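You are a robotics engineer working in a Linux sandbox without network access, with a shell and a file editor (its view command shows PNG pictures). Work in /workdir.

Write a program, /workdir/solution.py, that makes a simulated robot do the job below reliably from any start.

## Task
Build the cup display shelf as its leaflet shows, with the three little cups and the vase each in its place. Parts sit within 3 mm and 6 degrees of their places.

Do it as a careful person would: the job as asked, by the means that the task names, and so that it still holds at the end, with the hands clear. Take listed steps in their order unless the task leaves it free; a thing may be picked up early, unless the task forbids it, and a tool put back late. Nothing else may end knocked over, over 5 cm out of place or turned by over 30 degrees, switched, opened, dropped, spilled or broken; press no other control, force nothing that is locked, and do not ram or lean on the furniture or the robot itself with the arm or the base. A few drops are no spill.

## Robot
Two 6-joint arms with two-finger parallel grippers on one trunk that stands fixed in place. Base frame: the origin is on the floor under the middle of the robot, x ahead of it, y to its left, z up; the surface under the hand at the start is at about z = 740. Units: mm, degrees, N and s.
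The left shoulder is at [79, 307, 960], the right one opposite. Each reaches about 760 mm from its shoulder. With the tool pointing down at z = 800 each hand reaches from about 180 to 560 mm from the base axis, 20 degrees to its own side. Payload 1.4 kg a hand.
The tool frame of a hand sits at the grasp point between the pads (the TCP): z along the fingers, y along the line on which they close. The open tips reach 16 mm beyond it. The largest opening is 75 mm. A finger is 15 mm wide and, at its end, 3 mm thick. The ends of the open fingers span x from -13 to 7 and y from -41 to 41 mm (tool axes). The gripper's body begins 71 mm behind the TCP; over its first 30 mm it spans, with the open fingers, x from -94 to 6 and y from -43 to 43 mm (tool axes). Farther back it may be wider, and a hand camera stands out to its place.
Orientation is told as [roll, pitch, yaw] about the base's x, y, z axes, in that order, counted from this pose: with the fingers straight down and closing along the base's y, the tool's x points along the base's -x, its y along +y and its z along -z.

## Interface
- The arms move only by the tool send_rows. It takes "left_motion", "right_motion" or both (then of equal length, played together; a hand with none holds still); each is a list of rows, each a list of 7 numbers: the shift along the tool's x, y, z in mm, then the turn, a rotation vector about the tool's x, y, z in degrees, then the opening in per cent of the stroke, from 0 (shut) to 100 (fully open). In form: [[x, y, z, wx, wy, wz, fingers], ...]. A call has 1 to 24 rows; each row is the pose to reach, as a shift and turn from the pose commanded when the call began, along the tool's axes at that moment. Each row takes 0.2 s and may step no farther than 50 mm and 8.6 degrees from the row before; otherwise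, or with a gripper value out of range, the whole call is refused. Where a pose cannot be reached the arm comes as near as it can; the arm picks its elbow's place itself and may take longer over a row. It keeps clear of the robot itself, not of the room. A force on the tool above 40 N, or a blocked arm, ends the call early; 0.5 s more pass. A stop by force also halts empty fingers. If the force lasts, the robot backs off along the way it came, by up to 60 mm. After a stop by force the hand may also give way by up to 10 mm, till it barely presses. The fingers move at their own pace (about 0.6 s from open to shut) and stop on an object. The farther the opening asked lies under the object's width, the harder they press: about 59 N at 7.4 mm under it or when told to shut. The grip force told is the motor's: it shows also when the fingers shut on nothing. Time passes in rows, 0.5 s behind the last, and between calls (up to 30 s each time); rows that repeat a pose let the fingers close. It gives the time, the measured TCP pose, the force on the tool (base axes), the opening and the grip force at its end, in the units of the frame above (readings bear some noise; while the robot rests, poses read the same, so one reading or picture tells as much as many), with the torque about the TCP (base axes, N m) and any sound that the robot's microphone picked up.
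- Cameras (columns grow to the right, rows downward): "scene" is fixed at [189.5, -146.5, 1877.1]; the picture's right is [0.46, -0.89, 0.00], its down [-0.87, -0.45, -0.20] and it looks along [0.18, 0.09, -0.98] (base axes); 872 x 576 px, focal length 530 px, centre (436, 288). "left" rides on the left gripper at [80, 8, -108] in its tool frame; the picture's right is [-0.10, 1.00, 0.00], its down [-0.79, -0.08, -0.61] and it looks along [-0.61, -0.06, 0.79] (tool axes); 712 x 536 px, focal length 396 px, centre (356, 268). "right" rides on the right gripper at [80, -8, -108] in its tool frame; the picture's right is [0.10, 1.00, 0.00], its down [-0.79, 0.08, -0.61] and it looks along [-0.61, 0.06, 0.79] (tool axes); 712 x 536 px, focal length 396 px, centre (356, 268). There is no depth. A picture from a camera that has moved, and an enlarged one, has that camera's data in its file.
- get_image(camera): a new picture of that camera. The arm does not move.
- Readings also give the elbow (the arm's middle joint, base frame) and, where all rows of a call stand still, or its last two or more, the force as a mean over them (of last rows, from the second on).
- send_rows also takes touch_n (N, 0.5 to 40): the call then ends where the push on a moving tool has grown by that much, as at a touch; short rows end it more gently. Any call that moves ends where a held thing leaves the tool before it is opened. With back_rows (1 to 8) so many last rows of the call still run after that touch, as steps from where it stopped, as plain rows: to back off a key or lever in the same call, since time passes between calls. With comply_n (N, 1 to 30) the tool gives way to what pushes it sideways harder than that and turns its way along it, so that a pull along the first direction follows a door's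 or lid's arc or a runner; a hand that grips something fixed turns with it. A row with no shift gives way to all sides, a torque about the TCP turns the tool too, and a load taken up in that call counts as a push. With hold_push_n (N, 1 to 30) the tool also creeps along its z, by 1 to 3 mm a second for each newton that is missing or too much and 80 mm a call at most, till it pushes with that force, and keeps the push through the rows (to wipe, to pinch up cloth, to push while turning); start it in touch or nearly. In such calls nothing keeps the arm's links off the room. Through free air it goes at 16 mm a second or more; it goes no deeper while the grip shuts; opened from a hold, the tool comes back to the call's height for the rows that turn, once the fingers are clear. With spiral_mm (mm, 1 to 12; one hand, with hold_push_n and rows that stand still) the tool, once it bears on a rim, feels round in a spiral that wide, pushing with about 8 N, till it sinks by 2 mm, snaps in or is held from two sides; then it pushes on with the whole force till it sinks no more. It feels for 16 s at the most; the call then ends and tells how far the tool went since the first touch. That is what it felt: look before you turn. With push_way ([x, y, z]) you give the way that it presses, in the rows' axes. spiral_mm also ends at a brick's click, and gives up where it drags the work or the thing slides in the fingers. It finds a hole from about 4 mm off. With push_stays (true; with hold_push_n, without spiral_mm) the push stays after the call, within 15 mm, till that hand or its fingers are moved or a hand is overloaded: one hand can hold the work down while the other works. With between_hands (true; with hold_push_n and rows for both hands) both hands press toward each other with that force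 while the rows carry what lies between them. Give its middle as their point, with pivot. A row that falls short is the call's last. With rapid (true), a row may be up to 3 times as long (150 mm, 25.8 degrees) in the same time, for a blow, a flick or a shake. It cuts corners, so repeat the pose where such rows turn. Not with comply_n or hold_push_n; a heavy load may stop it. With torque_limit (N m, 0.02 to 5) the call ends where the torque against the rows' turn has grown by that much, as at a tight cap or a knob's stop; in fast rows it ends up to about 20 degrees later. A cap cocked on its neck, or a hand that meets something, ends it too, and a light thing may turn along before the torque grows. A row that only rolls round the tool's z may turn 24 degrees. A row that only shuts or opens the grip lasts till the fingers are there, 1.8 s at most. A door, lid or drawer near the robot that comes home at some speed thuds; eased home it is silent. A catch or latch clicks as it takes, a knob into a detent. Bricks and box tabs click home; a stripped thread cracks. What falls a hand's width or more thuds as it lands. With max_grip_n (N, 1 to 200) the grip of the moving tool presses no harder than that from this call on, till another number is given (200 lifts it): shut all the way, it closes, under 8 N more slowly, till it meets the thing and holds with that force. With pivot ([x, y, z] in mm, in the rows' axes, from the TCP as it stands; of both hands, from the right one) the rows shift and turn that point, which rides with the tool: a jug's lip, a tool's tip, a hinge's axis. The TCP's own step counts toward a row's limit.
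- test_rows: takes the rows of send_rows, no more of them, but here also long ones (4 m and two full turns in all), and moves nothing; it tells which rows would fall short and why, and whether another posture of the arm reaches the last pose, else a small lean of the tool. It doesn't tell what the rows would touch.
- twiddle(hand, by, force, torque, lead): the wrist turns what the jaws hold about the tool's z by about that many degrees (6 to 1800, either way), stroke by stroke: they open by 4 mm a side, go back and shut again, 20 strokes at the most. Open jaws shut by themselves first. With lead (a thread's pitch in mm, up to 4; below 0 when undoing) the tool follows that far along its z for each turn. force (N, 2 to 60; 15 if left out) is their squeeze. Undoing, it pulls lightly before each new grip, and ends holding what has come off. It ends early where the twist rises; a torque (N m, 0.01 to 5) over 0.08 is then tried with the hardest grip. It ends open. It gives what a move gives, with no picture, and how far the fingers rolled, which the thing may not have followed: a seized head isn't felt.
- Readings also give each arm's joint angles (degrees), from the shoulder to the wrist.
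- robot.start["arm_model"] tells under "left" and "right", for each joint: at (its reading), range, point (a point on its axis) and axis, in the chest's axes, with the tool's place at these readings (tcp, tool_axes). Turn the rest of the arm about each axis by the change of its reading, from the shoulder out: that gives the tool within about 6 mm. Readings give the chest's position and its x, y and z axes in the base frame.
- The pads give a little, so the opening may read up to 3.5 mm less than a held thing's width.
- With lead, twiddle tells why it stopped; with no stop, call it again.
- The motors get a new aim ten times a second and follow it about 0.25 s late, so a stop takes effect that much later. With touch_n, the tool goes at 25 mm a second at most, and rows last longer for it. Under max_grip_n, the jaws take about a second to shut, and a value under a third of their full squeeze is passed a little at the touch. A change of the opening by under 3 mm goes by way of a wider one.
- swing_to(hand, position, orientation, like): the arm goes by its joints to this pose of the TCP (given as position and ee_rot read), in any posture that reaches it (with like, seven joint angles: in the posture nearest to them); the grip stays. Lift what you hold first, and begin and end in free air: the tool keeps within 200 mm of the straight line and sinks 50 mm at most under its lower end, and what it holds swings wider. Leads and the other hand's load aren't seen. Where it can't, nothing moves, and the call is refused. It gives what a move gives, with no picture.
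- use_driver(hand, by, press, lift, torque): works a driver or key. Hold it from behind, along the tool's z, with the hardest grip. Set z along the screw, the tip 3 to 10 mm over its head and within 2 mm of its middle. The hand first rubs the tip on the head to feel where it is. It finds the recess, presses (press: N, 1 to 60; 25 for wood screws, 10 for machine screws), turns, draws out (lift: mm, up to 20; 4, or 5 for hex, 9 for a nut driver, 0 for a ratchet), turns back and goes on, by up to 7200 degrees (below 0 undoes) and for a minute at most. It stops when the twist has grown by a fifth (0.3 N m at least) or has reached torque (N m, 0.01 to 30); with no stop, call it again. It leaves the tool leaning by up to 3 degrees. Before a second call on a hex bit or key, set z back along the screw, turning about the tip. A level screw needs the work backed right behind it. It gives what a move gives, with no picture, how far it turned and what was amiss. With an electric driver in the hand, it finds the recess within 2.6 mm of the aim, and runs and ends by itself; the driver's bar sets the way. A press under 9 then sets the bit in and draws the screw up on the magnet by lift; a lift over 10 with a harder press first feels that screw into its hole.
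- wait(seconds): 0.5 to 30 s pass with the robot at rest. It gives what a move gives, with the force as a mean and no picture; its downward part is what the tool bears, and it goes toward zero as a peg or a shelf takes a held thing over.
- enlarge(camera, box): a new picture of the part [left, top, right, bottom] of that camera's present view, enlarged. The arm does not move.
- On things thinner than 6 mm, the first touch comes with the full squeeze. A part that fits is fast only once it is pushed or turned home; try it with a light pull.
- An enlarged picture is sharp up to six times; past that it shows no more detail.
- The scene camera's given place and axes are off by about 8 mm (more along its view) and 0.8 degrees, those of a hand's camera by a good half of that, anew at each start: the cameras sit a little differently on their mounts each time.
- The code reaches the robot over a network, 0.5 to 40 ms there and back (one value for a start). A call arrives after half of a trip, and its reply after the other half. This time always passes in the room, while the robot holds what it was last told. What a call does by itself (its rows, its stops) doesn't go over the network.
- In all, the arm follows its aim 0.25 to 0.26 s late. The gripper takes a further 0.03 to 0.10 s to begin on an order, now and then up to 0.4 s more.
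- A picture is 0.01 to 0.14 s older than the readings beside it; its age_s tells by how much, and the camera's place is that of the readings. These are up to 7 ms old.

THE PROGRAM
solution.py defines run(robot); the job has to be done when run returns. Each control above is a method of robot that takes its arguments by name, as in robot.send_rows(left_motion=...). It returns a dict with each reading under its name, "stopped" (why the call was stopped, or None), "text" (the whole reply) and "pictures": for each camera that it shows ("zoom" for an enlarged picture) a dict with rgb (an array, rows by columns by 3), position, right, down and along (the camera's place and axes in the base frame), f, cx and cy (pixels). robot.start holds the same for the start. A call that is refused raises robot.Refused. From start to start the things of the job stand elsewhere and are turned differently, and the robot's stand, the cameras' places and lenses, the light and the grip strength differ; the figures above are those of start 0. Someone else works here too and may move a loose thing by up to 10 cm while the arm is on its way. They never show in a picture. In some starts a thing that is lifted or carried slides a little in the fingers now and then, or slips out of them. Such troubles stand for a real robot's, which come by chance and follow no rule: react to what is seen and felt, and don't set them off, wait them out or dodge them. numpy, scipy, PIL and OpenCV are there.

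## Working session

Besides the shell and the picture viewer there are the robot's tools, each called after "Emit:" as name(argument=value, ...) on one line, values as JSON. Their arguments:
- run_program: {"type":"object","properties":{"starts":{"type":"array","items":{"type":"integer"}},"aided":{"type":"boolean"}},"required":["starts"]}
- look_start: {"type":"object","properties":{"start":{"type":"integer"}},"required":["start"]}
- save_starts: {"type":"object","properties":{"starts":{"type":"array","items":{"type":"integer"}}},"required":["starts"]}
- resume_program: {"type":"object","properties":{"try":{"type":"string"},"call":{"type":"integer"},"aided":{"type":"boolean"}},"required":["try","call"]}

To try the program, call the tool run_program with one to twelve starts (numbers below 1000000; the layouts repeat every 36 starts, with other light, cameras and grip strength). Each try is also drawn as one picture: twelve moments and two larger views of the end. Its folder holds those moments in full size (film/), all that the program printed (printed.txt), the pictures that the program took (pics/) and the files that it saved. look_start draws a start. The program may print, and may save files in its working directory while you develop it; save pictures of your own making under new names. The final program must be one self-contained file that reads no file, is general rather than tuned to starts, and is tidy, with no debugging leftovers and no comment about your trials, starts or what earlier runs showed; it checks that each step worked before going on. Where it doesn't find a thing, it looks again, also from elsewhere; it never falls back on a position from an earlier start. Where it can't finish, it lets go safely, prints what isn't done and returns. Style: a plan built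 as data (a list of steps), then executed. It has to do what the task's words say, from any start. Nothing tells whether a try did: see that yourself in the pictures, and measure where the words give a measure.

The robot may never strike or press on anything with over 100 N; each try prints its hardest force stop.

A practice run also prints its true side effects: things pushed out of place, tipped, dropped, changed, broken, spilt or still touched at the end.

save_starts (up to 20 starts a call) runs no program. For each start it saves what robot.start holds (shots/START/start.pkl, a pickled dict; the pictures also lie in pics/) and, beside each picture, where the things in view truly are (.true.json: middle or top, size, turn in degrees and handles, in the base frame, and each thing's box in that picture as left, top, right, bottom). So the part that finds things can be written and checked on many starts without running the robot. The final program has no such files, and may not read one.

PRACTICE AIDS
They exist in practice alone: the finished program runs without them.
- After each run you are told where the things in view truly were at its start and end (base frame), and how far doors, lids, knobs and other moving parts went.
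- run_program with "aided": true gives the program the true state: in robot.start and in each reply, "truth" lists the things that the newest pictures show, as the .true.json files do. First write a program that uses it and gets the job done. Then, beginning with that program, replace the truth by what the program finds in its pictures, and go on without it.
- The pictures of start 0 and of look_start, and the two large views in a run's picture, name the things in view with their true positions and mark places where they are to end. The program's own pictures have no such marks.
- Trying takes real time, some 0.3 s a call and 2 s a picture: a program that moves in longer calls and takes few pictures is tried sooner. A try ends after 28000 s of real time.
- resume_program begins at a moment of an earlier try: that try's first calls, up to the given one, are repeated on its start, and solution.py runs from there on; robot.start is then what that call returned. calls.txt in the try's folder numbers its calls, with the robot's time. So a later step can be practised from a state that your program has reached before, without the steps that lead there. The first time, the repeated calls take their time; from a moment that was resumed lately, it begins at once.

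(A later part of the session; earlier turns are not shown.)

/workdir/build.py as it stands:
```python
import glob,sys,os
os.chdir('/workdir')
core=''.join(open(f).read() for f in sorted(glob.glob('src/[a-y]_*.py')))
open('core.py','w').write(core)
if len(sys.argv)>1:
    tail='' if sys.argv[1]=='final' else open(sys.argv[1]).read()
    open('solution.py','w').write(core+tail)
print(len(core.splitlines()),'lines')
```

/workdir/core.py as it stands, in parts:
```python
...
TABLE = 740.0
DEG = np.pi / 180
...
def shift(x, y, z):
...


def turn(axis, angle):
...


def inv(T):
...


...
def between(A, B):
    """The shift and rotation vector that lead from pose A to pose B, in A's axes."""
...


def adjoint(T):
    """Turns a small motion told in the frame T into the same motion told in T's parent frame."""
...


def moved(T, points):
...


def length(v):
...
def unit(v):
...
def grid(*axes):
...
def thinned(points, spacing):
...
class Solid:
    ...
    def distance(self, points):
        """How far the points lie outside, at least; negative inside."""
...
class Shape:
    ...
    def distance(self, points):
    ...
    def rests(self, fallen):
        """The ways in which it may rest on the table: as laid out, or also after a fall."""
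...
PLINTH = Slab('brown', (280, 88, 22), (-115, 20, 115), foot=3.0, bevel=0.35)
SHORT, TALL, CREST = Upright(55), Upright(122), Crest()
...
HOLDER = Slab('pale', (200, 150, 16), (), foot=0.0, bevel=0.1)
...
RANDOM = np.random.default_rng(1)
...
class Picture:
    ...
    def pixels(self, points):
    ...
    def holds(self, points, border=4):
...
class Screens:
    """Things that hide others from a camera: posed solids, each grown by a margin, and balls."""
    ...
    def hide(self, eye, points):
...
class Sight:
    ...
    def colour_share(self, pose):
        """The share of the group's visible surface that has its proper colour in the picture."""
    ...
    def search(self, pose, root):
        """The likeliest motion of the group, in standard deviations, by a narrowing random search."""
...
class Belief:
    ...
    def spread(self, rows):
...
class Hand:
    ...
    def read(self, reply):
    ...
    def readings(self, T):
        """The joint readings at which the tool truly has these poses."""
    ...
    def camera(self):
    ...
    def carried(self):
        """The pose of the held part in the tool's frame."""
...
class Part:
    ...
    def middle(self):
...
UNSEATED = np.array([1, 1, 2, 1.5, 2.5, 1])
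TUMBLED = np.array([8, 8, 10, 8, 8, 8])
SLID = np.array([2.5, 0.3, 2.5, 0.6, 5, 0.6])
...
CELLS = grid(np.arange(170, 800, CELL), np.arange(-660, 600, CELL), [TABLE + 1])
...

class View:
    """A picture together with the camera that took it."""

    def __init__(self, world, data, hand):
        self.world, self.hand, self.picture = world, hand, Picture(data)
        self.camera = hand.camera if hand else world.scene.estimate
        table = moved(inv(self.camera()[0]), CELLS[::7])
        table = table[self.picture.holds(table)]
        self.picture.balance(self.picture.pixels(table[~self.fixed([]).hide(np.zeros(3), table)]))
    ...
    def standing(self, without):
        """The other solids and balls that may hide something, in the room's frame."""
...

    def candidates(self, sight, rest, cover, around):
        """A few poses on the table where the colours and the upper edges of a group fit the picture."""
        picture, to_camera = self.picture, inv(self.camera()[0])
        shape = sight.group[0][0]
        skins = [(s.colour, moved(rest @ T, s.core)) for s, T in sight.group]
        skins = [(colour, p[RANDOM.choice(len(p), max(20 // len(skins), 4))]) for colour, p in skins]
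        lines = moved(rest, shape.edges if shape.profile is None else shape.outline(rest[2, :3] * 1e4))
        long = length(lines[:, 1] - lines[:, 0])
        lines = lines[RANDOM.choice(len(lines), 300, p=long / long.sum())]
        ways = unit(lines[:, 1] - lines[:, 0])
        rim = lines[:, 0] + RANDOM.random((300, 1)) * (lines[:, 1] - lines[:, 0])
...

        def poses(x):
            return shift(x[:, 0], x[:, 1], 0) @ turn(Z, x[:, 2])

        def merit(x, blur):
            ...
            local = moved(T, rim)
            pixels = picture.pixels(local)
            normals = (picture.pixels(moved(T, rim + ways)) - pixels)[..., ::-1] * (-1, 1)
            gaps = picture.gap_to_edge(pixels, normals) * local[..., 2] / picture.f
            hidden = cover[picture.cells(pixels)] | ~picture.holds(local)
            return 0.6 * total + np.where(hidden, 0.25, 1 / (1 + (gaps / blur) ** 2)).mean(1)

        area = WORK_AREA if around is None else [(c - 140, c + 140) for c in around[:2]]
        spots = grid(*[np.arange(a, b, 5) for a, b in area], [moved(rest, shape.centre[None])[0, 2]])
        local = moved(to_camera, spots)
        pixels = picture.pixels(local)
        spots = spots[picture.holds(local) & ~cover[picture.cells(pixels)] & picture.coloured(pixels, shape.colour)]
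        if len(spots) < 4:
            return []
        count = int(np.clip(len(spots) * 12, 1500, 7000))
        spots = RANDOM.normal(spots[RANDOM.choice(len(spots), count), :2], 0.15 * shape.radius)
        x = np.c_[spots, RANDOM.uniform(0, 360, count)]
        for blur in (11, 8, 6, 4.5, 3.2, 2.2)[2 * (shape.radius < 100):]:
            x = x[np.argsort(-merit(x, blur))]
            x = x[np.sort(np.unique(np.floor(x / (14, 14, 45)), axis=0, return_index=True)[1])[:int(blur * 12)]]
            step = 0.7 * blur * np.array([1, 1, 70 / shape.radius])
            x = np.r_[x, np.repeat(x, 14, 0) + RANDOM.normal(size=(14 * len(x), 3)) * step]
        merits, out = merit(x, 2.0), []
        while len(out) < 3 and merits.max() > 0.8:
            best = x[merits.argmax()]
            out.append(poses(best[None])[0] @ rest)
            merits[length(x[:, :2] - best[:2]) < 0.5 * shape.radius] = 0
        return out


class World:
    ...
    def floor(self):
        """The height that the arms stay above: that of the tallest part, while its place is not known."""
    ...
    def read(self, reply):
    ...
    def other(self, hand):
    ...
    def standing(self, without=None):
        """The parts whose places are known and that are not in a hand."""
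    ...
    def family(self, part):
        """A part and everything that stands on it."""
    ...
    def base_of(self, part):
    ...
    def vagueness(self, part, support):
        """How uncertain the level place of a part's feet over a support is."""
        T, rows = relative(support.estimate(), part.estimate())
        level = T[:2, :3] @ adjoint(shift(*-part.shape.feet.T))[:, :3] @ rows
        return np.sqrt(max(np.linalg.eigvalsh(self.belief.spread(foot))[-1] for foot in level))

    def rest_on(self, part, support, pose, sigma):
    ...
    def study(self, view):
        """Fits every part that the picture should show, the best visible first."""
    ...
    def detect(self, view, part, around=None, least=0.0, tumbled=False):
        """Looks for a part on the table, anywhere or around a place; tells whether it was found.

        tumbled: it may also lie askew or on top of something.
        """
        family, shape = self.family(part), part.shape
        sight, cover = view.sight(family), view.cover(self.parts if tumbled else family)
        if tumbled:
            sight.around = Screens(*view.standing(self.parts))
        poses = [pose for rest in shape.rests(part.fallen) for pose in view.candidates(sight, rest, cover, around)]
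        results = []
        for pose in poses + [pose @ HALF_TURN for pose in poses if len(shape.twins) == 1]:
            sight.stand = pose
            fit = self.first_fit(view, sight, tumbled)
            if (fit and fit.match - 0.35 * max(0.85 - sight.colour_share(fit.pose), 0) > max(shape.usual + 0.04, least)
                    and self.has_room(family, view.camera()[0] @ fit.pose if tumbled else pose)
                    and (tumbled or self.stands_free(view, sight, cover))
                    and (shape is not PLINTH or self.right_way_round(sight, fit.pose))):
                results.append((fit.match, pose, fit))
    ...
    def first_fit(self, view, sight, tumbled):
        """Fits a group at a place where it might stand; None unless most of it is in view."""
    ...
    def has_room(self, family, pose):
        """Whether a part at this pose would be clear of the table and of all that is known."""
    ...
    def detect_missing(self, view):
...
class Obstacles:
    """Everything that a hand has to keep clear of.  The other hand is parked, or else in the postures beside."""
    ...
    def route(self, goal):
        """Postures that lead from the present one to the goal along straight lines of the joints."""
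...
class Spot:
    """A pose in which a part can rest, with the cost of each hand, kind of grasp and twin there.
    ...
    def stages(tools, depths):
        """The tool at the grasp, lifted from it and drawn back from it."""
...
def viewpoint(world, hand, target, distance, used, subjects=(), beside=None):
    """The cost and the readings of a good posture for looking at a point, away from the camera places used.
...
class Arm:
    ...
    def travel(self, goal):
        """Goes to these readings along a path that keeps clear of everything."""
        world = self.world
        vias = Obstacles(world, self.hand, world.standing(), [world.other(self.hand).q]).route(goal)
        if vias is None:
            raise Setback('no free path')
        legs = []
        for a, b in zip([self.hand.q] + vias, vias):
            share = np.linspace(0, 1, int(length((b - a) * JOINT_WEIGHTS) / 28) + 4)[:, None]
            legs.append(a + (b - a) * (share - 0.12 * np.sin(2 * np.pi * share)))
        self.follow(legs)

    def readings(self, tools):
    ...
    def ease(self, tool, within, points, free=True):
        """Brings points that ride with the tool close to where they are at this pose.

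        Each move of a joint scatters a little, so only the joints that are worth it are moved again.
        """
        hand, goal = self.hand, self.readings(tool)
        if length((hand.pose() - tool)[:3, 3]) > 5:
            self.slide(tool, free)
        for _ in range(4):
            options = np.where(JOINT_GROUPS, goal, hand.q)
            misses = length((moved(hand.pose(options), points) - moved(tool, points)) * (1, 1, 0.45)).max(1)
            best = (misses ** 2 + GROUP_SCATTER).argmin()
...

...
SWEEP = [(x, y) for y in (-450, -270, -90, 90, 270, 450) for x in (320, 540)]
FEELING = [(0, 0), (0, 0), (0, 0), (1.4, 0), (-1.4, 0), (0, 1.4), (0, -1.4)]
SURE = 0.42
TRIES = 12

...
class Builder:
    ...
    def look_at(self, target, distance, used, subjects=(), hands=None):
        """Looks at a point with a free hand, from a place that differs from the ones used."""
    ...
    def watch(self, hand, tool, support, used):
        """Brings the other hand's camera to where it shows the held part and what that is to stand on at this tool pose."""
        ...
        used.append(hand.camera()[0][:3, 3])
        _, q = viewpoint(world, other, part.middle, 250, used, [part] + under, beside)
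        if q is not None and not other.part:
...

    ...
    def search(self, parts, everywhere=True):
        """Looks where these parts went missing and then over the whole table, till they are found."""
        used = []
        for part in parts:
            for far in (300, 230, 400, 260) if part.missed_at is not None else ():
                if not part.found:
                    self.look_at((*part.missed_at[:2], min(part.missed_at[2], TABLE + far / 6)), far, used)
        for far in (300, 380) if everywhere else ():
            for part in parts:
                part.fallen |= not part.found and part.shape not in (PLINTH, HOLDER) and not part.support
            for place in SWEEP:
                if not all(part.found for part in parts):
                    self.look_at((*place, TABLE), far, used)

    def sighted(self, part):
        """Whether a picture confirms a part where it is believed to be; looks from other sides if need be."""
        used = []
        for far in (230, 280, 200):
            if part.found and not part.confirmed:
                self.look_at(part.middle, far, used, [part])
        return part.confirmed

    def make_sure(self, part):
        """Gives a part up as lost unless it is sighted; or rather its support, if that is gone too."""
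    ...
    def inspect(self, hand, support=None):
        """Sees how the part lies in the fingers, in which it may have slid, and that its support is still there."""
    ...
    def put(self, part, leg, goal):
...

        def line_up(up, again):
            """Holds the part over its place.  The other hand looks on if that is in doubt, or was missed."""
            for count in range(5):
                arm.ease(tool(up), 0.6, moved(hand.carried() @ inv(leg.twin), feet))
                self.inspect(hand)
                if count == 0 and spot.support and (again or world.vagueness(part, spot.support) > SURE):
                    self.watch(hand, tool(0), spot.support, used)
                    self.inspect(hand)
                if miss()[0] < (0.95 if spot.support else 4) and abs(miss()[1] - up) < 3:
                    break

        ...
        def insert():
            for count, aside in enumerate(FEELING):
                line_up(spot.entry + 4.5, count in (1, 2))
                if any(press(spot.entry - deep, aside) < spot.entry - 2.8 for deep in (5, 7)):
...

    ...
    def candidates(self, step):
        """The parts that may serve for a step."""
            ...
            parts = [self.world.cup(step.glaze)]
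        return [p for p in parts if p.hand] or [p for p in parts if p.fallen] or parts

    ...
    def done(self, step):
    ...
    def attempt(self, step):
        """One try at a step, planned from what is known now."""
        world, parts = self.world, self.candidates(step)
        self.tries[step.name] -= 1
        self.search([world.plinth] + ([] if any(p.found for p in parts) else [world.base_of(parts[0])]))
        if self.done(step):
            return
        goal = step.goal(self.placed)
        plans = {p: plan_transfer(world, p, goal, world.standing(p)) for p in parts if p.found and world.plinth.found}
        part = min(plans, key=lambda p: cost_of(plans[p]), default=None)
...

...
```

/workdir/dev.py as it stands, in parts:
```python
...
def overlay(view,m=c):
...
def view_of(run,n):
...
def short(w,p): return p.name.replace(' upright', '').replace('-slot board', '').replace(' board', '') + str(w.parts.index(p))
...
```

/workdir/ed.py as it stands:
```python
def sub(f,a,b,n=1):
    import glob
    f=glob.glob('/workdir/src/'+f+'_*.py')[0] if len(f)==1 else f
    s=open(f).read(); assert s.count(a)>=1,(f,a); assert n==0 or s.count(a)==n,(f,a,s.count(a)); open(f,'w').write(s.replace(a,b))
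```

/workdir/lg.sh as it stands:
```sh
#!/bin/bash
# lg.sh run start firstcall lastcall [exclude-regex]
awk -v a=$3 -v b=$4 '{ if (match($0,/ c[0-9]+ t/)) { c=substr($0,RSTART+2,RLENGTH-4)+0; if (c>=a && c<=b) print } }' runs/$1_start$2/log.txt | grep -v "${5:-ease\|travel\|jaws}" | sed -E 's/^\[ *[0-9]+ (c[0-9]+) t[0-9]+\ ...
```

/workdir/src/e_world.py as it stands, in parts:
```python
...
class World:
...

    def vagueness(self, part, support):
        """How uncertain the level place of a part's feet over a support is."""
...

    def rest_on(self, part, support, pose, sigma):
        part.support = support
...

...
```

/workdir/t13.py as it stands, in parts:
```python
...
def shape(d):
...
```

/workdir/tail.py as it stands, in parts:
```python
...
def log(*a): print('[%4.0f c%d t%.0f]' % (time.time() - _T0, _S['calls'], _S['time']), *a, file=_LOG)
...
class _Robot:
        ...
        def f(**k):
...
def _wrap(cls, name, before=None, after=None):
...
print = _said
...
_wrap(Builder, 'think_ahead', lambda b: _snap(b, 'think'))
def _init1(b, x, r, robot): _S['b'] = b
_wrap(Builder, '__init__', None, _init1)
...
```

```bash
cd /workdir && cat > p2.py <<'E'
from ed import sub
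sub('e','''        level = T[:2, :3] @ adjoint(shift(*-part.shape.feet.T))[:, :3] @ rows
        return np.sqrt(max(np.linalg.eigvalsh(self.belief.spread(foot))[-1] for foot in level))
''','''        spreads = [self.belief.spread(T[:2, :3] @ adjoint(shift(*-foot))[:3] @ rows) for foot in part.shape.feet]
        return np.sqrt(np.linalg.eigvalsh(spreads).max())
''')
sub('h',"or [p for p in parts if p.fallen] or parts","or [p for p in parts if p.fallen and p.found] or parts")
sub('h','''        world, parts = self.world, self.candidates(step)
        self.tries[step.name] -= 1
        self.search([world.plinth] + ([] if any(p.found for p in parts) else [world.base_of(parts[0])]))
        if self.done(step):
            return
        goal = step.goal(self.placed)
''','''        world = self.world
        self.tries[step.name] -= 1
        self.search([world.plinth] + [world.base_of(p) for p in self.candidates(step) if not p.found])
        if self.done(step):
            return
        goal, parts = step.goal(self.placed), self.candidates(step)
''')
E
python p2.py && python build.py && grep -n "=====" runs/016_start2/log.txt | sed -n '1,2p;16,22p' | cut -c1-100; grep -n "look " runs/016_start2/log.txt | sed -n 1,34p | cut -c1-150 | awk 'NR<=10 || NR%6==0'
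cat > u2.py <<'E'
from dev import *
from core import *
import time
run='runs/016_start2'
for n in range(10,34):
    v=view_of(run,n); w=v.world; w.study(v)
    p=[p for p in w.parts if not p.found]
    if not p: continue
    p=p[0]; p.fallen=True
    loc=moved(inv(v.camera()[0]),np.array([[531,284,762.]]))
    t=time.time(); w.detect_missing(v)
    print(n,v.picture.holds(loc)[0],v.picture.pixels(loc)[0].round(),loc[0,2].round(),p.found,p.middle.round() if p.found else '', round(p.last_fit.match,2) if p.found else '', '%.1fs'%(time.time()-t))
E
OMP_NUM_THREADS=1 python u2.py
```

```text
2222 lines
72:[ 383 c90 t250] ===== think snapshot at call 90
116:[ 628 c142 t394] ===== low left upright snapshot at call 142
523:[1798 c596 t1302] ===== right crest snapshot at call 596
577:[1991 c665 t1500] ===== right crest snapshot at call 665
631:[2201 c735 t1697] ===== right crest snapshot at call 735
685:[2410 c806 t1895] ===== review snapshot at call 806
693:[2444 c816 t1922] ===== review snapshot at call 816
700:[2464 c823 t1937] ===== review snapshot at call 823
711:[2502 c835 t1972] ===== end snapshot at call 835
3:[  22 c5 t16] look 1 scene 5 good +three3[ 631 -209  740] +top4[ 393 -550  740] +vase5[ 495 -420  740] +cup14[ 584 -351  740] +cup15[ 536 -500  740]
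5:[  35 c8 t23] look 2 left 0 good
7:[  45 c10 t28] look 3 left 6 good +holder1[508 173 740] +tall6[554 245 756] +tall7[550 195 756] +short8[474 251 756] +short9[470 201 756] +short10[5
9:[  53 c12 t33] look 4 left 9 good +four2[643   5 740] three3(0.97 n187 d17.9) +crest12[375 152 751]
11:[  63 c14 t38] look 5 left 5 good +cup16[ 367 -251  740]
14:[  83 c19 t52] look 6 right 4 good
16:[  91 c21 t57] look 7 right 8 good +plinth0[ 493 -125  740]
18:[ 100 c23 t62] look 8 right 9 good
20:[ 109 c25 t67] look 9 right 10 good
22:[ 122 c28 t75] look 10 right 4 good
26:[ 142 c33 t88] look 12 right 4 good
39:[ 211 c50 t136] look 18 left 3 good
52:[ 271 c65 t176] look 24 right 8 good
65:[ 358 c84 t234] look 30 left 9 good
10 False [923. 514.] 460.0 False   0.3s
11 False [2218.   66.] 152.0 False   0.3s
12 False [2056. -982.] 112.0 False   0.3s
13 False [1563.  462.] 174.0 False   0.3s
14 False [1052.  397.] 221.0 False   0.4s
15 False [1263. -525.] 118.0 False   0.3s
16 False [757. 161.] 261.0 False   0.4s
17 False [ 503. -268.] 154.0 False   0.3s
18 True [503. 346.] 388.0 False   0.4s
19 True [385. 207.] 275.0 True [540. 288. 764.] 0.83 0.4s
20 True [324. 437.] 440.0 False   0.4s
21 True [289. 383.] 367.0 False   0.3s
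22 False [792. 589.] 545.0 False   0.2s
23 False [457. 576.] 718.0 False   0.4s
24 False [1057.   31.] 323.0 False   0.3s
25 True [693. 449.] 528.0 False   0.3s
26 False [711. 136.] 457.0 False   0.3s
27 True [225. 372.] 566.0 False   0.4sTraceback (most recent call last):
  File "/workdir/u2.py", line 12, in <module>
    print(n,v.picture.holds(loc)[0],v.picture.pixels(loc)[0].round(),loc[0,2].round(),p.found,p.middle.round() if p.found else '', round(p.last_fit.match,2) if p.found else '', '%.1fs'%(time.time()-t))
                                                                                                                                         ^^^^^^^^^^^^^^^^
AttributeError: 'NoneType' object has no attribute 'match'
```

```bash
cd /workdir && cat > u2.py <<'E'
from dev import *
from core import *
import time
run='runs/016_start2'; files=[]
for n in (3,4,5,18,19,20,21,27,28,29,30,31,32,33):
    v=view_of(run,n); w=v.world; w.study(v)
    p=[p for p in w.parts if not p.found and p.shape is CREST][-1]; p.fallen=True
    loc=moved(inv(v.camera()[0]),np.array([[531,284,762.]]))
    t=time.time(); w.detect_missing(v)
    uv=v.picture.pixels(loc)[0]
    print(n,v.picture.holds(loc)[0],uv.round(),loc[0,2].round(),p.found,p.middle.round() if p.found else '', p.last_fit and round(p.last_fit.match,2), '%.1fs'%(time.time()-t))
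    if v.picture.holds(loc)[0]:
        img=np.pad(overlay(v),((60,60),(60,60),(0,0))); u,vv=uv.astype(int)
        files.append(cv2.resize(img[vv:vv+120,u:u+120],None,fx=2,fy=2,interpolation=cv2.INTER_CUBIC))
files+=[0*files[0]]*(-len(files)%5)
cv2.imwrite('m.png',np.vstack([np.hstack(files[i:i+5]) for i in range(0,len(files),5)])[...,::-1])
E
OMP_NUM_THREADS=1 python u2.py
```

```text
3 True [248. 203.] 371.0 False  None 1.1s
4 True [494. 296.] 441.0 False  None 0.9s
5 True [428. 416.] 504.0 False  None 0.7s
18 True [503. 346.] 388.0 False  None 0.4s
19 True [385. 207.] 275.0 True [540. 287. 762.] 0.86 0.4s
20 True [324. 437.] 440.0 False  None 0.4s
21 True [289. 383.] 367.0 False  None 0.3s
27 True [225. 372.] 566.0 False  None 0.4s
28 True [446. 377.] 532.0 False  None 0.4s
29 True [170.  32.] 257.0 False  None 0.4s
30 True [475. 241.] 500.0 False  None 0.3s
31 True [317. 172.] 437.0 False  None 0.4s
32 True [347. 363.] 597.0 False  None 0.3s
33 True [328. 315.] 468.0 True [540. 288. 763.] 0.84 0.4s
```

View /workdir/m.png

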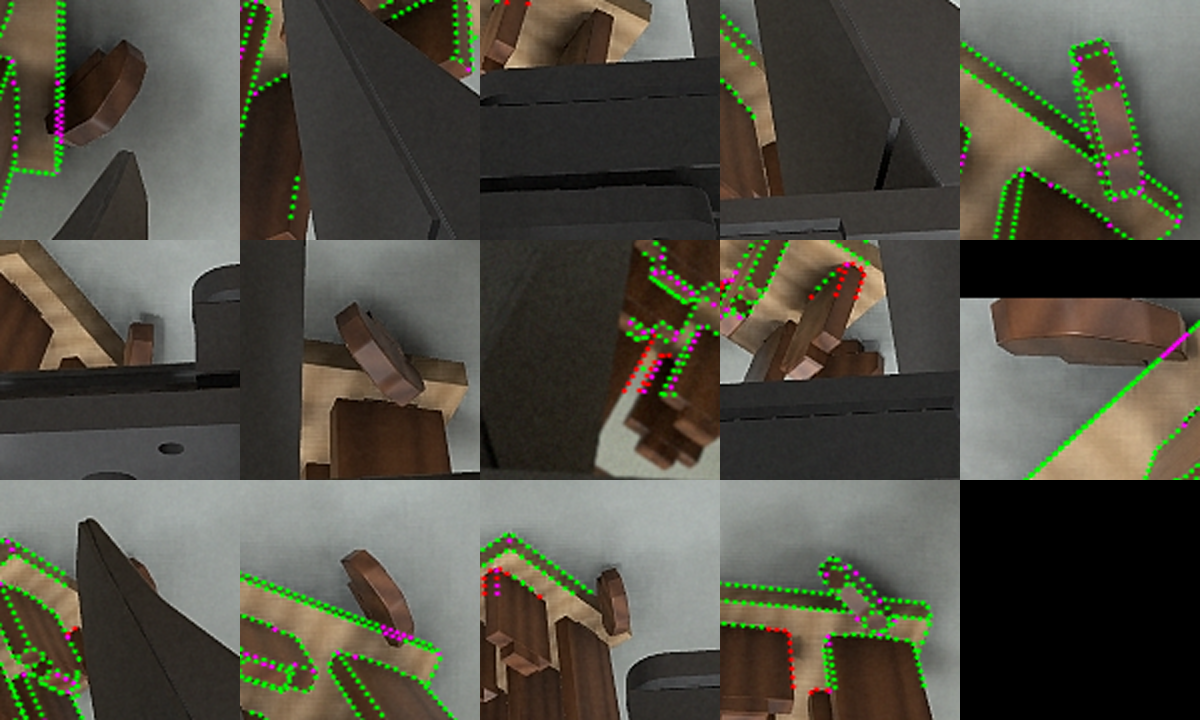

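```bash
cd /workdir && cat > u3.py <<'E'
from dev import *
from core import *
run='runs/016_start2'
v=view_of(run,19); w=v.world; w.study(v); p=[p for p in w.parts if not p.found and p.shape is CREST][-1]; p.fallen=True; w.detect_missing(v); G=p.pose; print(G)
for n in (3,19,21,31,32,33):
    v=view_of(run,n); w=v.world; w.study(v)
    p=[p for p in w.parts if not p.found and p.shape is CREST][-1]; p.fallen=True
    sight,cover=v.sight([p]),v.cover(w.parts); sight.around=Screens(*v.standing(w.parts))
    out=[]
    for rep in range(2):
      for rest in p.shape.rests(True):
        for pose in v.candidates(sight,rest,cover,None):
            if length(pose[:2,3]-G[:2,3])<40:
                sight.stand=pose; f=w.first_fit(v,sight,True)
                out.append((rep,round(rest[2,2]),(pose-G)[:2,3].round(),f and (round(f.match,2),f.count,between(G,v.camera()[0]@f.pose).round())))
    sight.stand=G; f=w.first_fit(v,sight,True)
    print(n,'truth fit',f and (round(f.match,2),f.count,round(sight.colour_share(f.pose),2)),out)
E
OMP_NUM_THREADS=1 python u3.py
```

```text
[[  1.   0.   0.   0.]
 [  0.   1.   0.   0.]
 [  0.   0.   1. 751.]
 [  0.   0.   0.   1.]]
3 truth fit None []
19 truth fit None []
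21 truth fit None []
31 truth fit None []
32 truth fit None []
33 truth fit None []
```

```bash
cd /workdir && sed -i 's/p.fallen=True; w.detect_missing(v); G=p.pose; print(G)/p.fallen=True\nwhile not p.found: w.detect_missing(v)\nG=p.pose; print(G,p.last_fit.match)/' u3.py && OMP_NUM_THREADS=1 python u3.py
```

```text
[[  0.67  -0.73   0.13 540.41]
 [  0.7    0.68   0.22 282.53]
 [ -0.25  -0.05   0.97 745.66]
 [  0.     0.     0.     1.  ]] 0.8
3 truth fit (np.float64(0.86), 57, np.float64(1.0)) [(0, 1, array([-19.,  -6.]), None), (0, 0, array([ -8., -27.]), None), (1, 1, array([-18.,  -7.]), (np.float64(0.73), 64, array([-24.,   5.,  -1.,  -5.,   2.,   0.])))]
19 truth fit (np.float64(0.84), 80, np.float64(0.98)) [(0, 1, array([10., -2.]), (np.float64(0.77), 70, array([   2.,    1.,    3.,    6.,   19., -177.]))), (0, 0, array([-24., -31.]), None), (0, 0, array([  3., -27.]), None), (1, 1, array([1., 6.]), (np.float64(0.82), 80, array([-1.,  3.,  7., -1., -0.,  0.]))), (1, 0, array([18., -9.]), None), (1, 0, array([-18., -29.]), None)]
21 truth fit None []
31 truth fit (np.float64(0.78), 51, np.float64(1.0)) [(1, 1, array([2., 8.]), (np.float64(0.75), 51, array([  1.,   1.,   5.,  -2.,   5., 180.])))]
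32 truth fit None []
33 truth fit (np.float64(0.82), 39, np.float64(0.97)) [(0, 1, array([1., 8.]), (np.float64(0.84), 43, array([ 0.,  2.,  8., -2., -2., -1.]))), (0, 0, array([ -3., -25.]), None), (0, 0, array([-19., -11.]), None), (1, 0, array([-18., -10.]), None), (1, 0, array([18., -9.]), None)]
```

```bash
cd /workdir && cat > p3.py <<'E'
from ed import sub
sub('e','''    def candidates(self, sight, rest, cover, around):
        """A few poses on the table where the colours and the upper edges of a group fit the picture."""
''','''    def candidates(self, sight, rest, cover, around, relief=None):
        """A few poses on the table where the colours and the upper edges of a group fit the picture.

        With a relief, they may also be tilted, and rest on whatever lies there.
        """
''')
sub('e','''        def poses(x):
            return shift(x[:, 0], x[:, 1], 0) @ turn(Z, x[:, 2])
''','''        middle = moved(rest, shape.centre[None])[0]
        bearing = moved(rest, thinned(shape.skin[::-1], shape.radius / 2.5))

        def poses(x):
            T = shift(x[:, 0], x[:, 1], 0) @ turn(Z, x[:, 2])
            if relief is None:
                return T
            T = T @ shift(*middle) @ turn(X, x[:, 3]) @ turn(Y, x[:, 4]) @ shift(*-middle)
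            return shift(0, 0, -relief.heights(moved(T, bearing)).min(1)) @ T
''')
sub('e','''        spots = grid(*[np.arange(a, b, 5) for a, b in area], [moved(rest, shape.centre[None])[0, 2]])
''','''        spots = grid(*[np.arange(a, b, 5) for a, b in area], [middle[2]])
''')
sub('e','''        x = np.c_[spots, RANDOM.uniform(0, 360, count)]
''','''        x = np.c_[spots, RANDOM.uniform(0, 360, count), RANDOM.laplace(0, 9, (count, 2))]
''')
sub('e','''            x = x[np.sort(np.unique(np.floor(x / (14, 14, 45)), axis=0, return_index=True)[1])[:int(blur * 12)]]
            step = 0.7 * blur * np.array([1, 1, 70 / shape.radius])
            x = np.r_[x, np.repeat(x, 14, 0) + RANDOM.normal(size=(14 * len(x), 3)) * step]
''','''            x = x[np.sort(np.unique(np.floor(x[:, :3] / (14, 14, 45)), axis=0, return_index=True)[1])[:int(blur * 12)]]
            step, brood = 0.7 * blur * np.r_[1, 1, np.array([70, 50, 50]) / shape.radius], 40 if relief else 14
            x = np.r_[x, np.repeat(x, brood, 0) + RANDOM.normal(size=(brood * len(x), 5)) * step]
''')
sub('e','''class View:''','''class Relief:
    """The heights of the table and of the parts on it."""
    CELL, ORIGIN, SIZE = 2, CELLS[0, :2], (650, 320)

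    def __init__(self, parts):
        self.tops = np.full(self.SIZE, TABLE, np.float32)
        for corners in sorted((moved(p.pose, s.corners) for p in parts for s in p.shape.solids), key=lambda c: c[:, 2].max()):
            cv2.fillConvexPoly(self.tops, cv2.convexHull(self.cells(corners)), float(corners[:, 2].max()))

    def cells(self, points):
        return np.rint((points[..., :2] - self.ORIGIN) / self.CELL).astype(np.int32).clip(0, np.array(self.SIZE[::-1]) - 1)

    def heights(self, points):
        """How high each point is above what lies under it."""
        cells = self.cells(points)
        return points[..., 2] - self.tops[cells[..., 1], cells[..., 0]]


class View:''')
sub('e','''        poses = [pose for rest in shape.rests(part.fallen) for pose in view.candidates(sight, rest, cover, around)]
''','''        relief = Relief(self.standing(part)) if tumbled else None
        poses = [pose for rest in shape.rests(part.fallen) for pose in view.candidates(sight, rest, cover, around, relief)]
''')
E
python p3.py && python build.py && cat > u3.py <<'E'
from dev import *
from core import *
import core,time
run='runs/016_start2'
G=np.array([[0.67,-0.73,0.13,540.41],[0.7,0.68,0.22,282.53],[-0.25,-0.05,0.97,745.66],[0,0,0,1]]); G[:3,:3]=Rotation.from_matrix(G[:3,:3]).as_matrix()
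for T in ([8,8,10,8,8,8],[4,4,3,6,6,6]):
  core.TUMBLED[:]=T
  for n in (3,19,31,33,18,29,30,4,5,24,26):
    out=[];t=time.time()
    for rep in range(5):
        v=view_of(run,n); w=v.world; w.study(v)
        p=[p for p in w.parts if not p.found and p.shape is CREST][-1]; p.fallen=True
        w.detect_missing(v)
        out.append('%.0f/%.0f/%.2f'%(length(p.middle-moved(G,CREST.centre[None])[0]),min(length(between(G@t_,p.pose)[3:]) for t_ in CREST.twins),p.last_fit.match if p.last_fit else 0) if p.found else '-')
    print(n,*out,'%.1fs'%((time.time()-t)/5))
E
OMP_NUM_THREADS=1 python u3.py
```

```text
2251 lines
3 8/5/0.87 - 7/5/0.86 7/5/0.88 - 1.2s
19 7/5/0.80 6/1/0.83 - 6/1/0.83 10/2/0.82 0.4s
31 - 7/4/0.78 7/4/0.76 6/4/0.78 6/4/0.78 0.7s
33 - - 9/3/0.84 - 9/3/0.84 0.6s
18 - - - - - 0.7s
29 - - - - - 0.7s
30 - - - - - 0.6s
4 216/31/0.78 - - - - 1.2s
5 - - - - - 0.9s
24 - - - - - 0.6s
26 - - - - - 0.7s
3 - - 7/5/0.88 7/5/0.87 - 1.3s
19 - - 8/1/0.79 - 10/2/0.83 0.6s
31 - - - 8/3/0.78 - 0.7s
33 8/3/0.81 - 10/3/0.81 10/3/0.84 9/3/0.77 0.6s
18 - - - - - 0.6s
29 - - - - - 0.7s
30 - - - - - 0.6s
4 - - - - - 1.1s
5 - - - - - 0.8s
24 - - - - - 0.5s
26 - - - - - 0.6s
```

```bash
cd /workdir && cat > u4.py <<'E'
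from dev import *
from core import *
import core,time
run='runs/016_start2'
M=np.array([540,287,763.])
for n in (3,19,31,33):
    v=view_of(run,n); w=v.world; w.study(v)
    p=[p for p in w.parts if not p.found and p.shape is CREST][-1]; p.fallen=True
    sight,cover=v.sight([p]),v.cover(w.parts); sight.around=Screens(*v.standing(w.parts)); rel=Relief(w.standing())
    for rep in range(4):
        out=[]
        for pose in v.candidates(sight,p.shape.rests(True)[0],cover,None,rel):
            d=length(moved(pose,CREST.centre[None])[0]-M)
            sight.stand=pose; f=w.first_fit(v,sight,True)
            out.append('%.0f:%s'%(d,f and '%.2f/%d/%.0f/%d'%(f.match,f.count,length(moved(v.camera()[0]@f.pose,CREST.centre[None])[0]-M),w.has_room([p],v.camera()[0]@f.pose))))
        print(n,*out)
E
OMP_NUM_THREADS=1 python u4.py
```

```text
3 27:0.88/59/24/1 92:None 65:None
3 25:0.90/60/24/1 96:None 71:0.74/58/80/1
3 25:0.85/61/24/1 138:None 95:None
3 25:0.87/61/24/1 91:None 140:None
19 2:0.83/81/1/1 95:None 87:None
19 95:None 4:None 97:None
19 9:None 78:None 88:None
19 9:None 93:None 99:None
31 11:0.78/51/2/1 89:None 162:None
31 3:0.78/51/3/1 229:None 99:None
31 159:None 2:0.78/51/3/1 27:None
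31 131:None 4:0.75/51/4/1 142:None
33 6:None 38:None 22:None
33 3:0.86/43/1/1 47:None 50:None
33 13:None 22:None 14:None
33 58:None 36:None 18:None
```

```bash
cd /workdir && cat > p4.py <<'E'
from ed import sub
sub('h','''        used = []
        for part in parts:
            for far in (300, 230, 400, 260) if part.missed_at is not None else ():
                if not part.found:
                    self.look_at((*part.missed_at[:2], min(part.missed_at[2], TABLE + far / 6)), far, used)
        for far in (300, 380) if everywhere else ():
            for part in parts:
                part.fallen |= not part.found and part.shape not in (PLINTH, HOLDER) and not part.support
            for place in SWEEP:
                if not all(part.found for part in parts):
                    self.look_at((*place, TABLE), far, used)
''','''        used = []

        def look_for(wanted, target, far):
            missing = [part for part in wanted if not part.found]
            if missing:
                self.look_at(target, far, used)
            for part in missing:
                if part.found and part.fallen:
                    part.confirmed = False
                    self.make_sure(part)

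        for part in parts:
            for far in (300, 230, 400, 260) if part.missed_at is not None else ():
                look_for([part], (*part.missed_at[:2], min(part.missed_at[2], TABLE + far / 6)), far)
        for far in (300, 380) if everywhere else ():
            for part in parts:
                part.fallen |= not part.found and not part.support and part.shape not in (PLINTH, HOLDER)
            for place in SWEEP:
                look_for(parts, (*place, TABLE), far)
''')
sub('e',"TUMBLED = np.array([8, 8, 10, 8, 8, 8])","TUMBLED = np.array([6, 6, 6, 8, 8, 8])")
E
python p4.py && python build.py && cat > u5.py <<'E'
from dev import *
from core import *
import re,sys,time
for run in ['runs/016_start1','runs/016_start5']:
    L=open(run+'/log.txt').read().split('\n'); cur=None; last=None
    for i,l in enumerate(L):
        m=re.search(r'\] look (\d+)',l)
        if m: last=int(m.group(1))
        if 'TRANSFER' in l: cur=re.search(r'TRANSFER (\w+) .*GOAL',l); st=0
        if cur:
            if st==0 and 'jaws 0' in l: st=1
            if st==1 and 'travel' in l: st=2
            if st==2 and 'free' in l:
                v=view_of(run,last); w=v.world; w.study(v); hand=v.hand; p=hand.part; other=w.other(hand)
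                s=w.vagueness(p,w.plinth); name=cur.group(1); cur=None
                if s<.42: continue
                tool=shift(0,0,-4.5-(0 if p.shape.profile is not None else 6))@hand.pose()
                skin = moved(tool @ hand.carried(), p.shape.skin); t=time.time()
                under = [u for u in w.family(w.plinth) if u.shape.distance(moved(inv(u.pose), skin)).min() < 2.5]
                beside = np.r_[[hand.q], hand.readings(Spot.stages(tool, hand.grasp.depth))]
                c_,q=viewpoint(w,other,p.middle,250,[hand.camera()[0][:3,3]],[p]+under,beside)
                if q is None: print(name,'none'); continue
                eye=(other.pose(q)@other.mount.value)[:3,3]; d=eye-p.middle; ob=Obstacles(w,other,w.standing(),beside); t=time.time()-t
                e2=hand.camera()[0][:3,3]-p.middle
                print(name,hand.name,'%.2f'%s,[short(w,u) for u in under],'cost %.1f far %.0f slope %.0f angle %.0f'%(c_,length(d),np.arcsin(d[2]/length(d))/DEG,np.arccos(unit(d)@unit(e2))/DEG),'seen',np.array([1-ob.screens.hide(eye,moved(u.pose,u.shape.skin)).mean() for u in [p]+under]),'route',len(Obstacles(w,other,w.standing(),[hand.q]).route(q) or []),'%.1fs'%t)
E
OMP_NUM_THREADS=1 python u5.py
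```

```text
2259 lines
short8 left 0.50 ['four2'] cost 9.2 far 375 slope 41 angle 85 seen [0.43 0.38] route 2 0.9s
three3 right 1.21 ['short8'] cost 11.5 far 414 slope 33 angle 87 seen [0.35 0.43] route 2 0.7s
short9 left 0.44 ['three3'] cost 12.2 far 370 slope 45 angle 88 seen [0.23 0.53] route 2 0.6s
top4 right 0.56 ['tall7', 'short9'] cost 8.2 far 386 slope 37 angle 90 seen [0.42 0.46 0.31] route 2 0.4s
crest12 left 0.49 ['top4'] cost 8.1 far 331 slope 27 angle 44 seen [0.35 0.51] route 2 0.2s
crest13 right 0.49 ['top4'] cost 8.5 far 321 slope 39 angle 39 seen [0.44 0.51] route 2 0.2s
vase5 right 0.48 ['plinth0'] cost 12.3 far 359 slope 25 angle 116 seen [0.44 0.33] route 1 1.5s
tall6 left 0.49 ['four2'] cost 7.0 far 358 slope 31 angle 98 seen [0.37 0.47] route 2 0.5s
top4 right 0.56 ['tall6', 'short10'] cost 4.7 far 281 slope 47 angle 106 seen [0.58 0.19 0.26] route 1 0.4s
crest13 right 0.79 ['top4'] cost 6.9 far 314 slope 19 angle 101 seen [0.55 0.47] route 1 0.2s
crest12 left 0.61 ['top4'] cost 15.2 far 420 slope 37 angle 39 seen [0.43 0.48] route 1 0.3s
```

```bash
cd /workdir && python - <<'E'
from ed import sub
sub('h',"part.middle, 250, used, [part] + under","part.middle, 290, used, [part] + under")
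sub('/workdir/tail.py',"def _init1(","""def _w0(b, hand, tool, support, used): return b.world.vagueness(hand.part, support)
_wrap(Builder, 'watch', _w0, lambda b, x, r, hand, tool, support, used: log('WATCH %.2f' % x, 'far %.0f' % length(b.world.other(hand).camera()[0][:3, 3] - hand.part.middle)))
_wrap(Builder, 'inspect', None, lambda b, x, r, hand, support=None: hand.part and b.world.plinth.found and log('   vague %.2f' % b.world.vagueness(hand.part, b.world.plinth)))
def _init1(""")
E
python build.py tail.py; grep "=====" runs/016_start1/log.txt | sed -n 10,14p | cut -c1-100; free -m | head -2
```

```text
2259 lines
[1269 c379 t840] ===== second middle upright snapshot at call 379
[1330 c401 t889] ===== three-slot board snapshot at call 401
[1395 c426 t944] ===== top upright snapshot at call 426
[1554 c494 t1059] ===== top upright snapshot at call 494
[1587 c504 t1082] ===== top upright snapshot at call 504
               total        used        free      shared  buff/cache   available
Mem:            3984         377        3475          13         373        3606
```

```bash
cd /workdir && echo '{"resume": "/workdir/runs/016_start1/snap_401.pkl", "until": "top board"}' > dev.json
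```

```text
(no output)
```

Emit:
resume_program(try="016_start1", call=401)

```text
start 1: the program ran to its end; ended at 1120 s after 107 calls; force stops 0; side effects: none; picture: runs/017_start1/film.png
truly, at the start (base frame, mm): shelf plinth middle [324.0, -43.0, 751.0], turned -95.0 degrees; short upright middle [321.0, 338.0, 783.0], turned -85.0 degrees; short upright middle [325.0, 288.0, 783.0], turned -85.0 degrees; tall upright middle [400.0, 345.0, 817.0], turned -85.0 degrees; short upright middle [409.0, 245.0, 783.0], turned -85.0 degrees; tall upright middle [405.0, 295.0, 817.0], turned -85.0 degrees; short upright middle [413.0, 195.0, 783.0], turned -85.0 degrees; four-slot board middle [509.0, 48.0, 746.0], turned -96.0 degrees; three-slot board middle [458.0, -217.0, 746.0], turned -63.0 degrees; long top board middle [340.0, -456.0, 746.0], turned 56.0 degrees; end crest middle [422.0, 50.0, 760.0], turned 172.0 degrees; thimble cup middle [213.0, 4.0, 756.0], turned -71.0 degrees; little vase middle [214.0, -267.0, 781.0], turned -179.0 degrees; thimble cup middle [217.0, -84.0, 756.0], turned 109.0 degrees; thimble cup middle [347.0, -282.0, 756.0], turned 143.0 degrees; slotted parts holder middle [367.0, 267.0, 748.0], turned -85.0 degrees
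truly, at the end (base frame, mm): shelf plinth middle [324.0, -43.0, 751.0], turned -95.0 degrees; short upright middle [325.0, -38.0, 856.0], turned 85.0 degrees; short upright middle [319.0, -97.0, 923.0], turned -95.0 degrees; tall upright middle [314.0, -157.0, 823.0], turned -95.0 degrees; tall upright middle [332.0, 46.0, 890.0], turned -95.0 degrees; four-slot board middle [329.0, 4.0, 823.0], turned -95.0 degrees; three-slot board middle [320.0, -97.0, 890.0], turned -95.0 degrees; long top board middle [326.0, -25.0, 957.0], turned 85.0 degrees; end crest middle [422.0, 50.0, 760.0], turned 172.0 degrees; end crest middle [240.0, 149.0, 760.0], turned 1.0 degrees; little vase middle [317.0, -110.0, 803.0], turned 11.0 degrees; thimble cup middle [329.0, 3.0, 845.0], turned -86.0 degrees; thimble cup middle [347.0, -282.0, 756.0], turned 143.0 degrees; slotted parts holder middle [367.0, 267.0, 748.0], turned -85.0 degrees; little tea tin middle [250.0, -805.0, 753.0], turned -120.0 degrees; little tea tin middle [330.0, -805.0, 753.0], turned -100.0 degrees
```

```bash
cd /workdir && ./lg.sh 017 1 0 1000 "ease\|jaws" | grep -v "slide . x1 way\|REPLY" | cut -c1-130 | head -70
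```

```text
c401 ===== three-slot board
c401 TRANSFER three3 right w56 depth 15 tilt 0>0 [ 464. -211. 740.] -> [324. -92. 884.] GOAL q [ 18. 40. 13. -56. 1. 96.] [ 44. 19
c404 travel l x3 way 545 err [-1.2 1.4 1.8] 0.3deg w75.0
c406 travel r x2 way 449 err [-6.5 -1.8 -3.2] 1.0deg w74.8
c407 look 1 right 3 good three3(0.97 n370 d0.1)
c409 look 2 right 2 good three3(0.93 n456 d0.0)
c411 slide r x1 free way 15 err [0.5 0. 0.6] 0.0deg w74.8
c413 slide r x1 free way 13 err [-1.3 -0. -1.9] 0.5deg w55.4
c414 slide r x1 free way 31 err [-1.2 -0.1 -2.2] 0.6deg w55.4
c415 look 3 right 3 good three3(0.96 n440 d0.6)
c415 vague 0.51
c416 travel r x1 way 235 err [ 0.4 1.2 -2.8] 0.4deg w55.4
c417 look 4 right 3 good three3(0.94 n440 d0.4)
c417 vague 0.28
c422 look 5 right 1 good three3(0.95 n440 d0.1) !tall6(0.47 n47 d0.0)
c422 vague 1.06
c424 travel l x2 way 436 err [-0.6 0.5 3. ] 0.5deg w75.0
c424 WATCH 1.06 far 373
c425 look 6 left 15 good three3(0.90 n126 d1.2)
c426 look 7 right 1 good three3(0.96 n440 d0.4) !tall6(0.20 n56 d0.0)
c426 vague 0.67
c427 slide r x1 free way 9 err [ 0.6 0. -1.5] 0.1deg w55.4
c428 slide r x1 free way 5 err [0.2 0.1 0.3] 0.1deg w55.4
c430 slide r x1 free way 50 err [-0.8 -0.7 -0.6] 0.3deg w75.0
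c431 look 8 right 9 good three3(0.98 n354 d0.3)
c432 look 9 left 15 good three3(0.94 n171 d0.2)
c432 ===== top upright
c432 TRANSFER short9 left w56 depth 45 tilt 20>20 [327. 293. 756.] -> [324. -93. 896.] GOAL q [ 2. 15. 44. -60. -18. -87.] [-55. 3
c434 travel r x2 way 422 err [0.5 1.1 0.4] 0.1deg w75.0
c436 travel l x2 way 317 err [-0.5 0.7 -0.1] 0.2deg w75.0
c437 look 10 left 7 good short9(0.91 n153 d0.1)
c439 look 11 left 5 good short9(0.86 n167 d0.1)
c442 slide l x1 free way 44 err [ 0.2 -0.4 -0.6] 0.1deg w75.0
c444 slide l x1 free way 13 err [ 1.3 0.3 -0.5] 0.2deg w55.1
c445 slide l x1 free way 30 err [-0.3 -0.1 -0.4] 0.1deg w55.1
c446 look 12 left 2 good short9(0.86 n200 d1.4)
c446 vague 0.65
c448 travel l x2 way 409 err [-1.2 0.3 2.7] 0.4deg w55.1
c449 look 13 left 6 good short9(0.94 n199 d1.3)
c449 vague 0.30
c455 look 14 left 5 good short9(0.89 n197 d0.3)
c455 vague 0.26
c456 slide l x1 free way 9 err [-1.5 1.1 4.4] 0.1deg w55.1
c457 slide l x1 free way 7 err [-1.1 0.1 6.2] 0.3deg w55.1
c459 look 15 left 5 good short9(0.90 n197 d0.3)
c459 vague 0.28
c461 travel r x2 way 244 err [-1.7 -0.3 1. ] 0.5deg w75.0
c461 WATCH 0.28 far 365
c462 look 16 right 13 good short9(0.82 n78 d1.6) !cup15(0.50 n24 d0.2)
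c463 look 17 left 5 good short9(0.89 n199 d0.3)
c463 vague 0.18
c466 look 18 right 14 good short9(0.76 n74 d0.7)
c467 look 19 left 5 good short9(0.91 n199 d0.2)
c467 vague 0.18
c468 slide l x1 free way 9 err [-0.1 0.3 -0.5] 0.2deg w55.1
c469 slide l x1 free way 6 err [-0.6 0.4 1.3] 0.2deg w55.1
c471 slide l x1 free way 80 err [-0.6 -0.8 1.3] 0.4deg w75.0
c472 look 20 left 6 good short9(0.91 n153 d0.5)
c473 look 21 right 14 good short9(0.73 n102 d0.5)
c473 ===== top board
c473 TRANSFER top4 right w56 depth 15 tilt 10>10 [ 347. -450. 740.] -> [330. -20. 951.] GOAL q [-29. 27. 35. -66. 11. 82.] [ 48. 2
c475 travel l x2 way 583 err [-0.5 1.3 1. ] 0.5deg w75.0
c476 travel r x1 way 369 err [-0.9 0.7 0.2] 0.2deg w75.0
c477 look 22 right 2 good top4(0.98 n290 d0.0)
c479 look 23 right 1 good top4(0.99 n304 d0.0)
c480 slide r x1 free way 16 err [0.4 0.8 0.5] 0.1deg w75.0
c482 slide r x1 free way 13 err [-1.5 0.5 -1.6] 0.3deg w55.2
c483 slide r x1 free way 31 err [-1.3 1.1 -1.2] 0.3deg w55.2
c484 look 24 right 1 good top4(0.98 n265 d0.4)
c484 vague 1.61
```

```bash
cd /workdir && cat > p5.py <<'E'
from ed import sub
import re
s=open('src/e_world.py').read()
a=s.index('    def vagueness('); b=s.index('    def rest_on(')
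fn=s[a:b]; open('src/e_world.py','w').write(s[:a]+s[b:])
fn='\n'.join(l[4:] for l in fn.split('\n'))
sub('/workdir/tail.py',"def _w0(",fn+"World.vagueness = vagueness\ndef _w0(")
sub('h','''        def line_up(up, again):
            """Holds the part over its place.  The other hand looks on if that is in doubt, or was missed."""
            for count in range(5):
                arm.ease(tool(up), 0.6, moved(hand.carried() @ inv(leg.twin), feet))
                self.inspect(hand)
                if count == 0 and spot.support and (again or world.vagueness(part, spot.support) > SURE):
                    self.watch(hand, tool(0), spot.support, used)
                    self.inspect(hand)
''','''        def line_up(up, new_view):
            """Holds the part over its place; on a support, the other hand looks on."""
            for count in range(5):
                arm.ease(tool(up), 0.6, moved(hand.carried() @ inv(leg.twin), feet))
                if count == 0 and new_view and spot.support:
                    self.watch(hand, tool(0), spot.support, used)
                self.inspect(hand)
''')
sub('h',"line_up(spot.entry + 4.5, count in (1, 2))","line_up(spot.entry + 4.5, count in (0, 2))")
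sub('h','''            for _ in range(4):
                line_up(4.5, False)
''','''            for count in range(4):
                line_up(4.5, count == 0)
''')
sub('h',"SURE = 0.42\n","")
E
python p5.py && python build.py tail.py && echo '{}' > dev.json && (nohup sh -c 'for i in $(seq 1 100); do free -m | sed -n 2p; sleep 60; done' > tmp/mem.txt 2>&1 &)
```

```text
2251 lines
```

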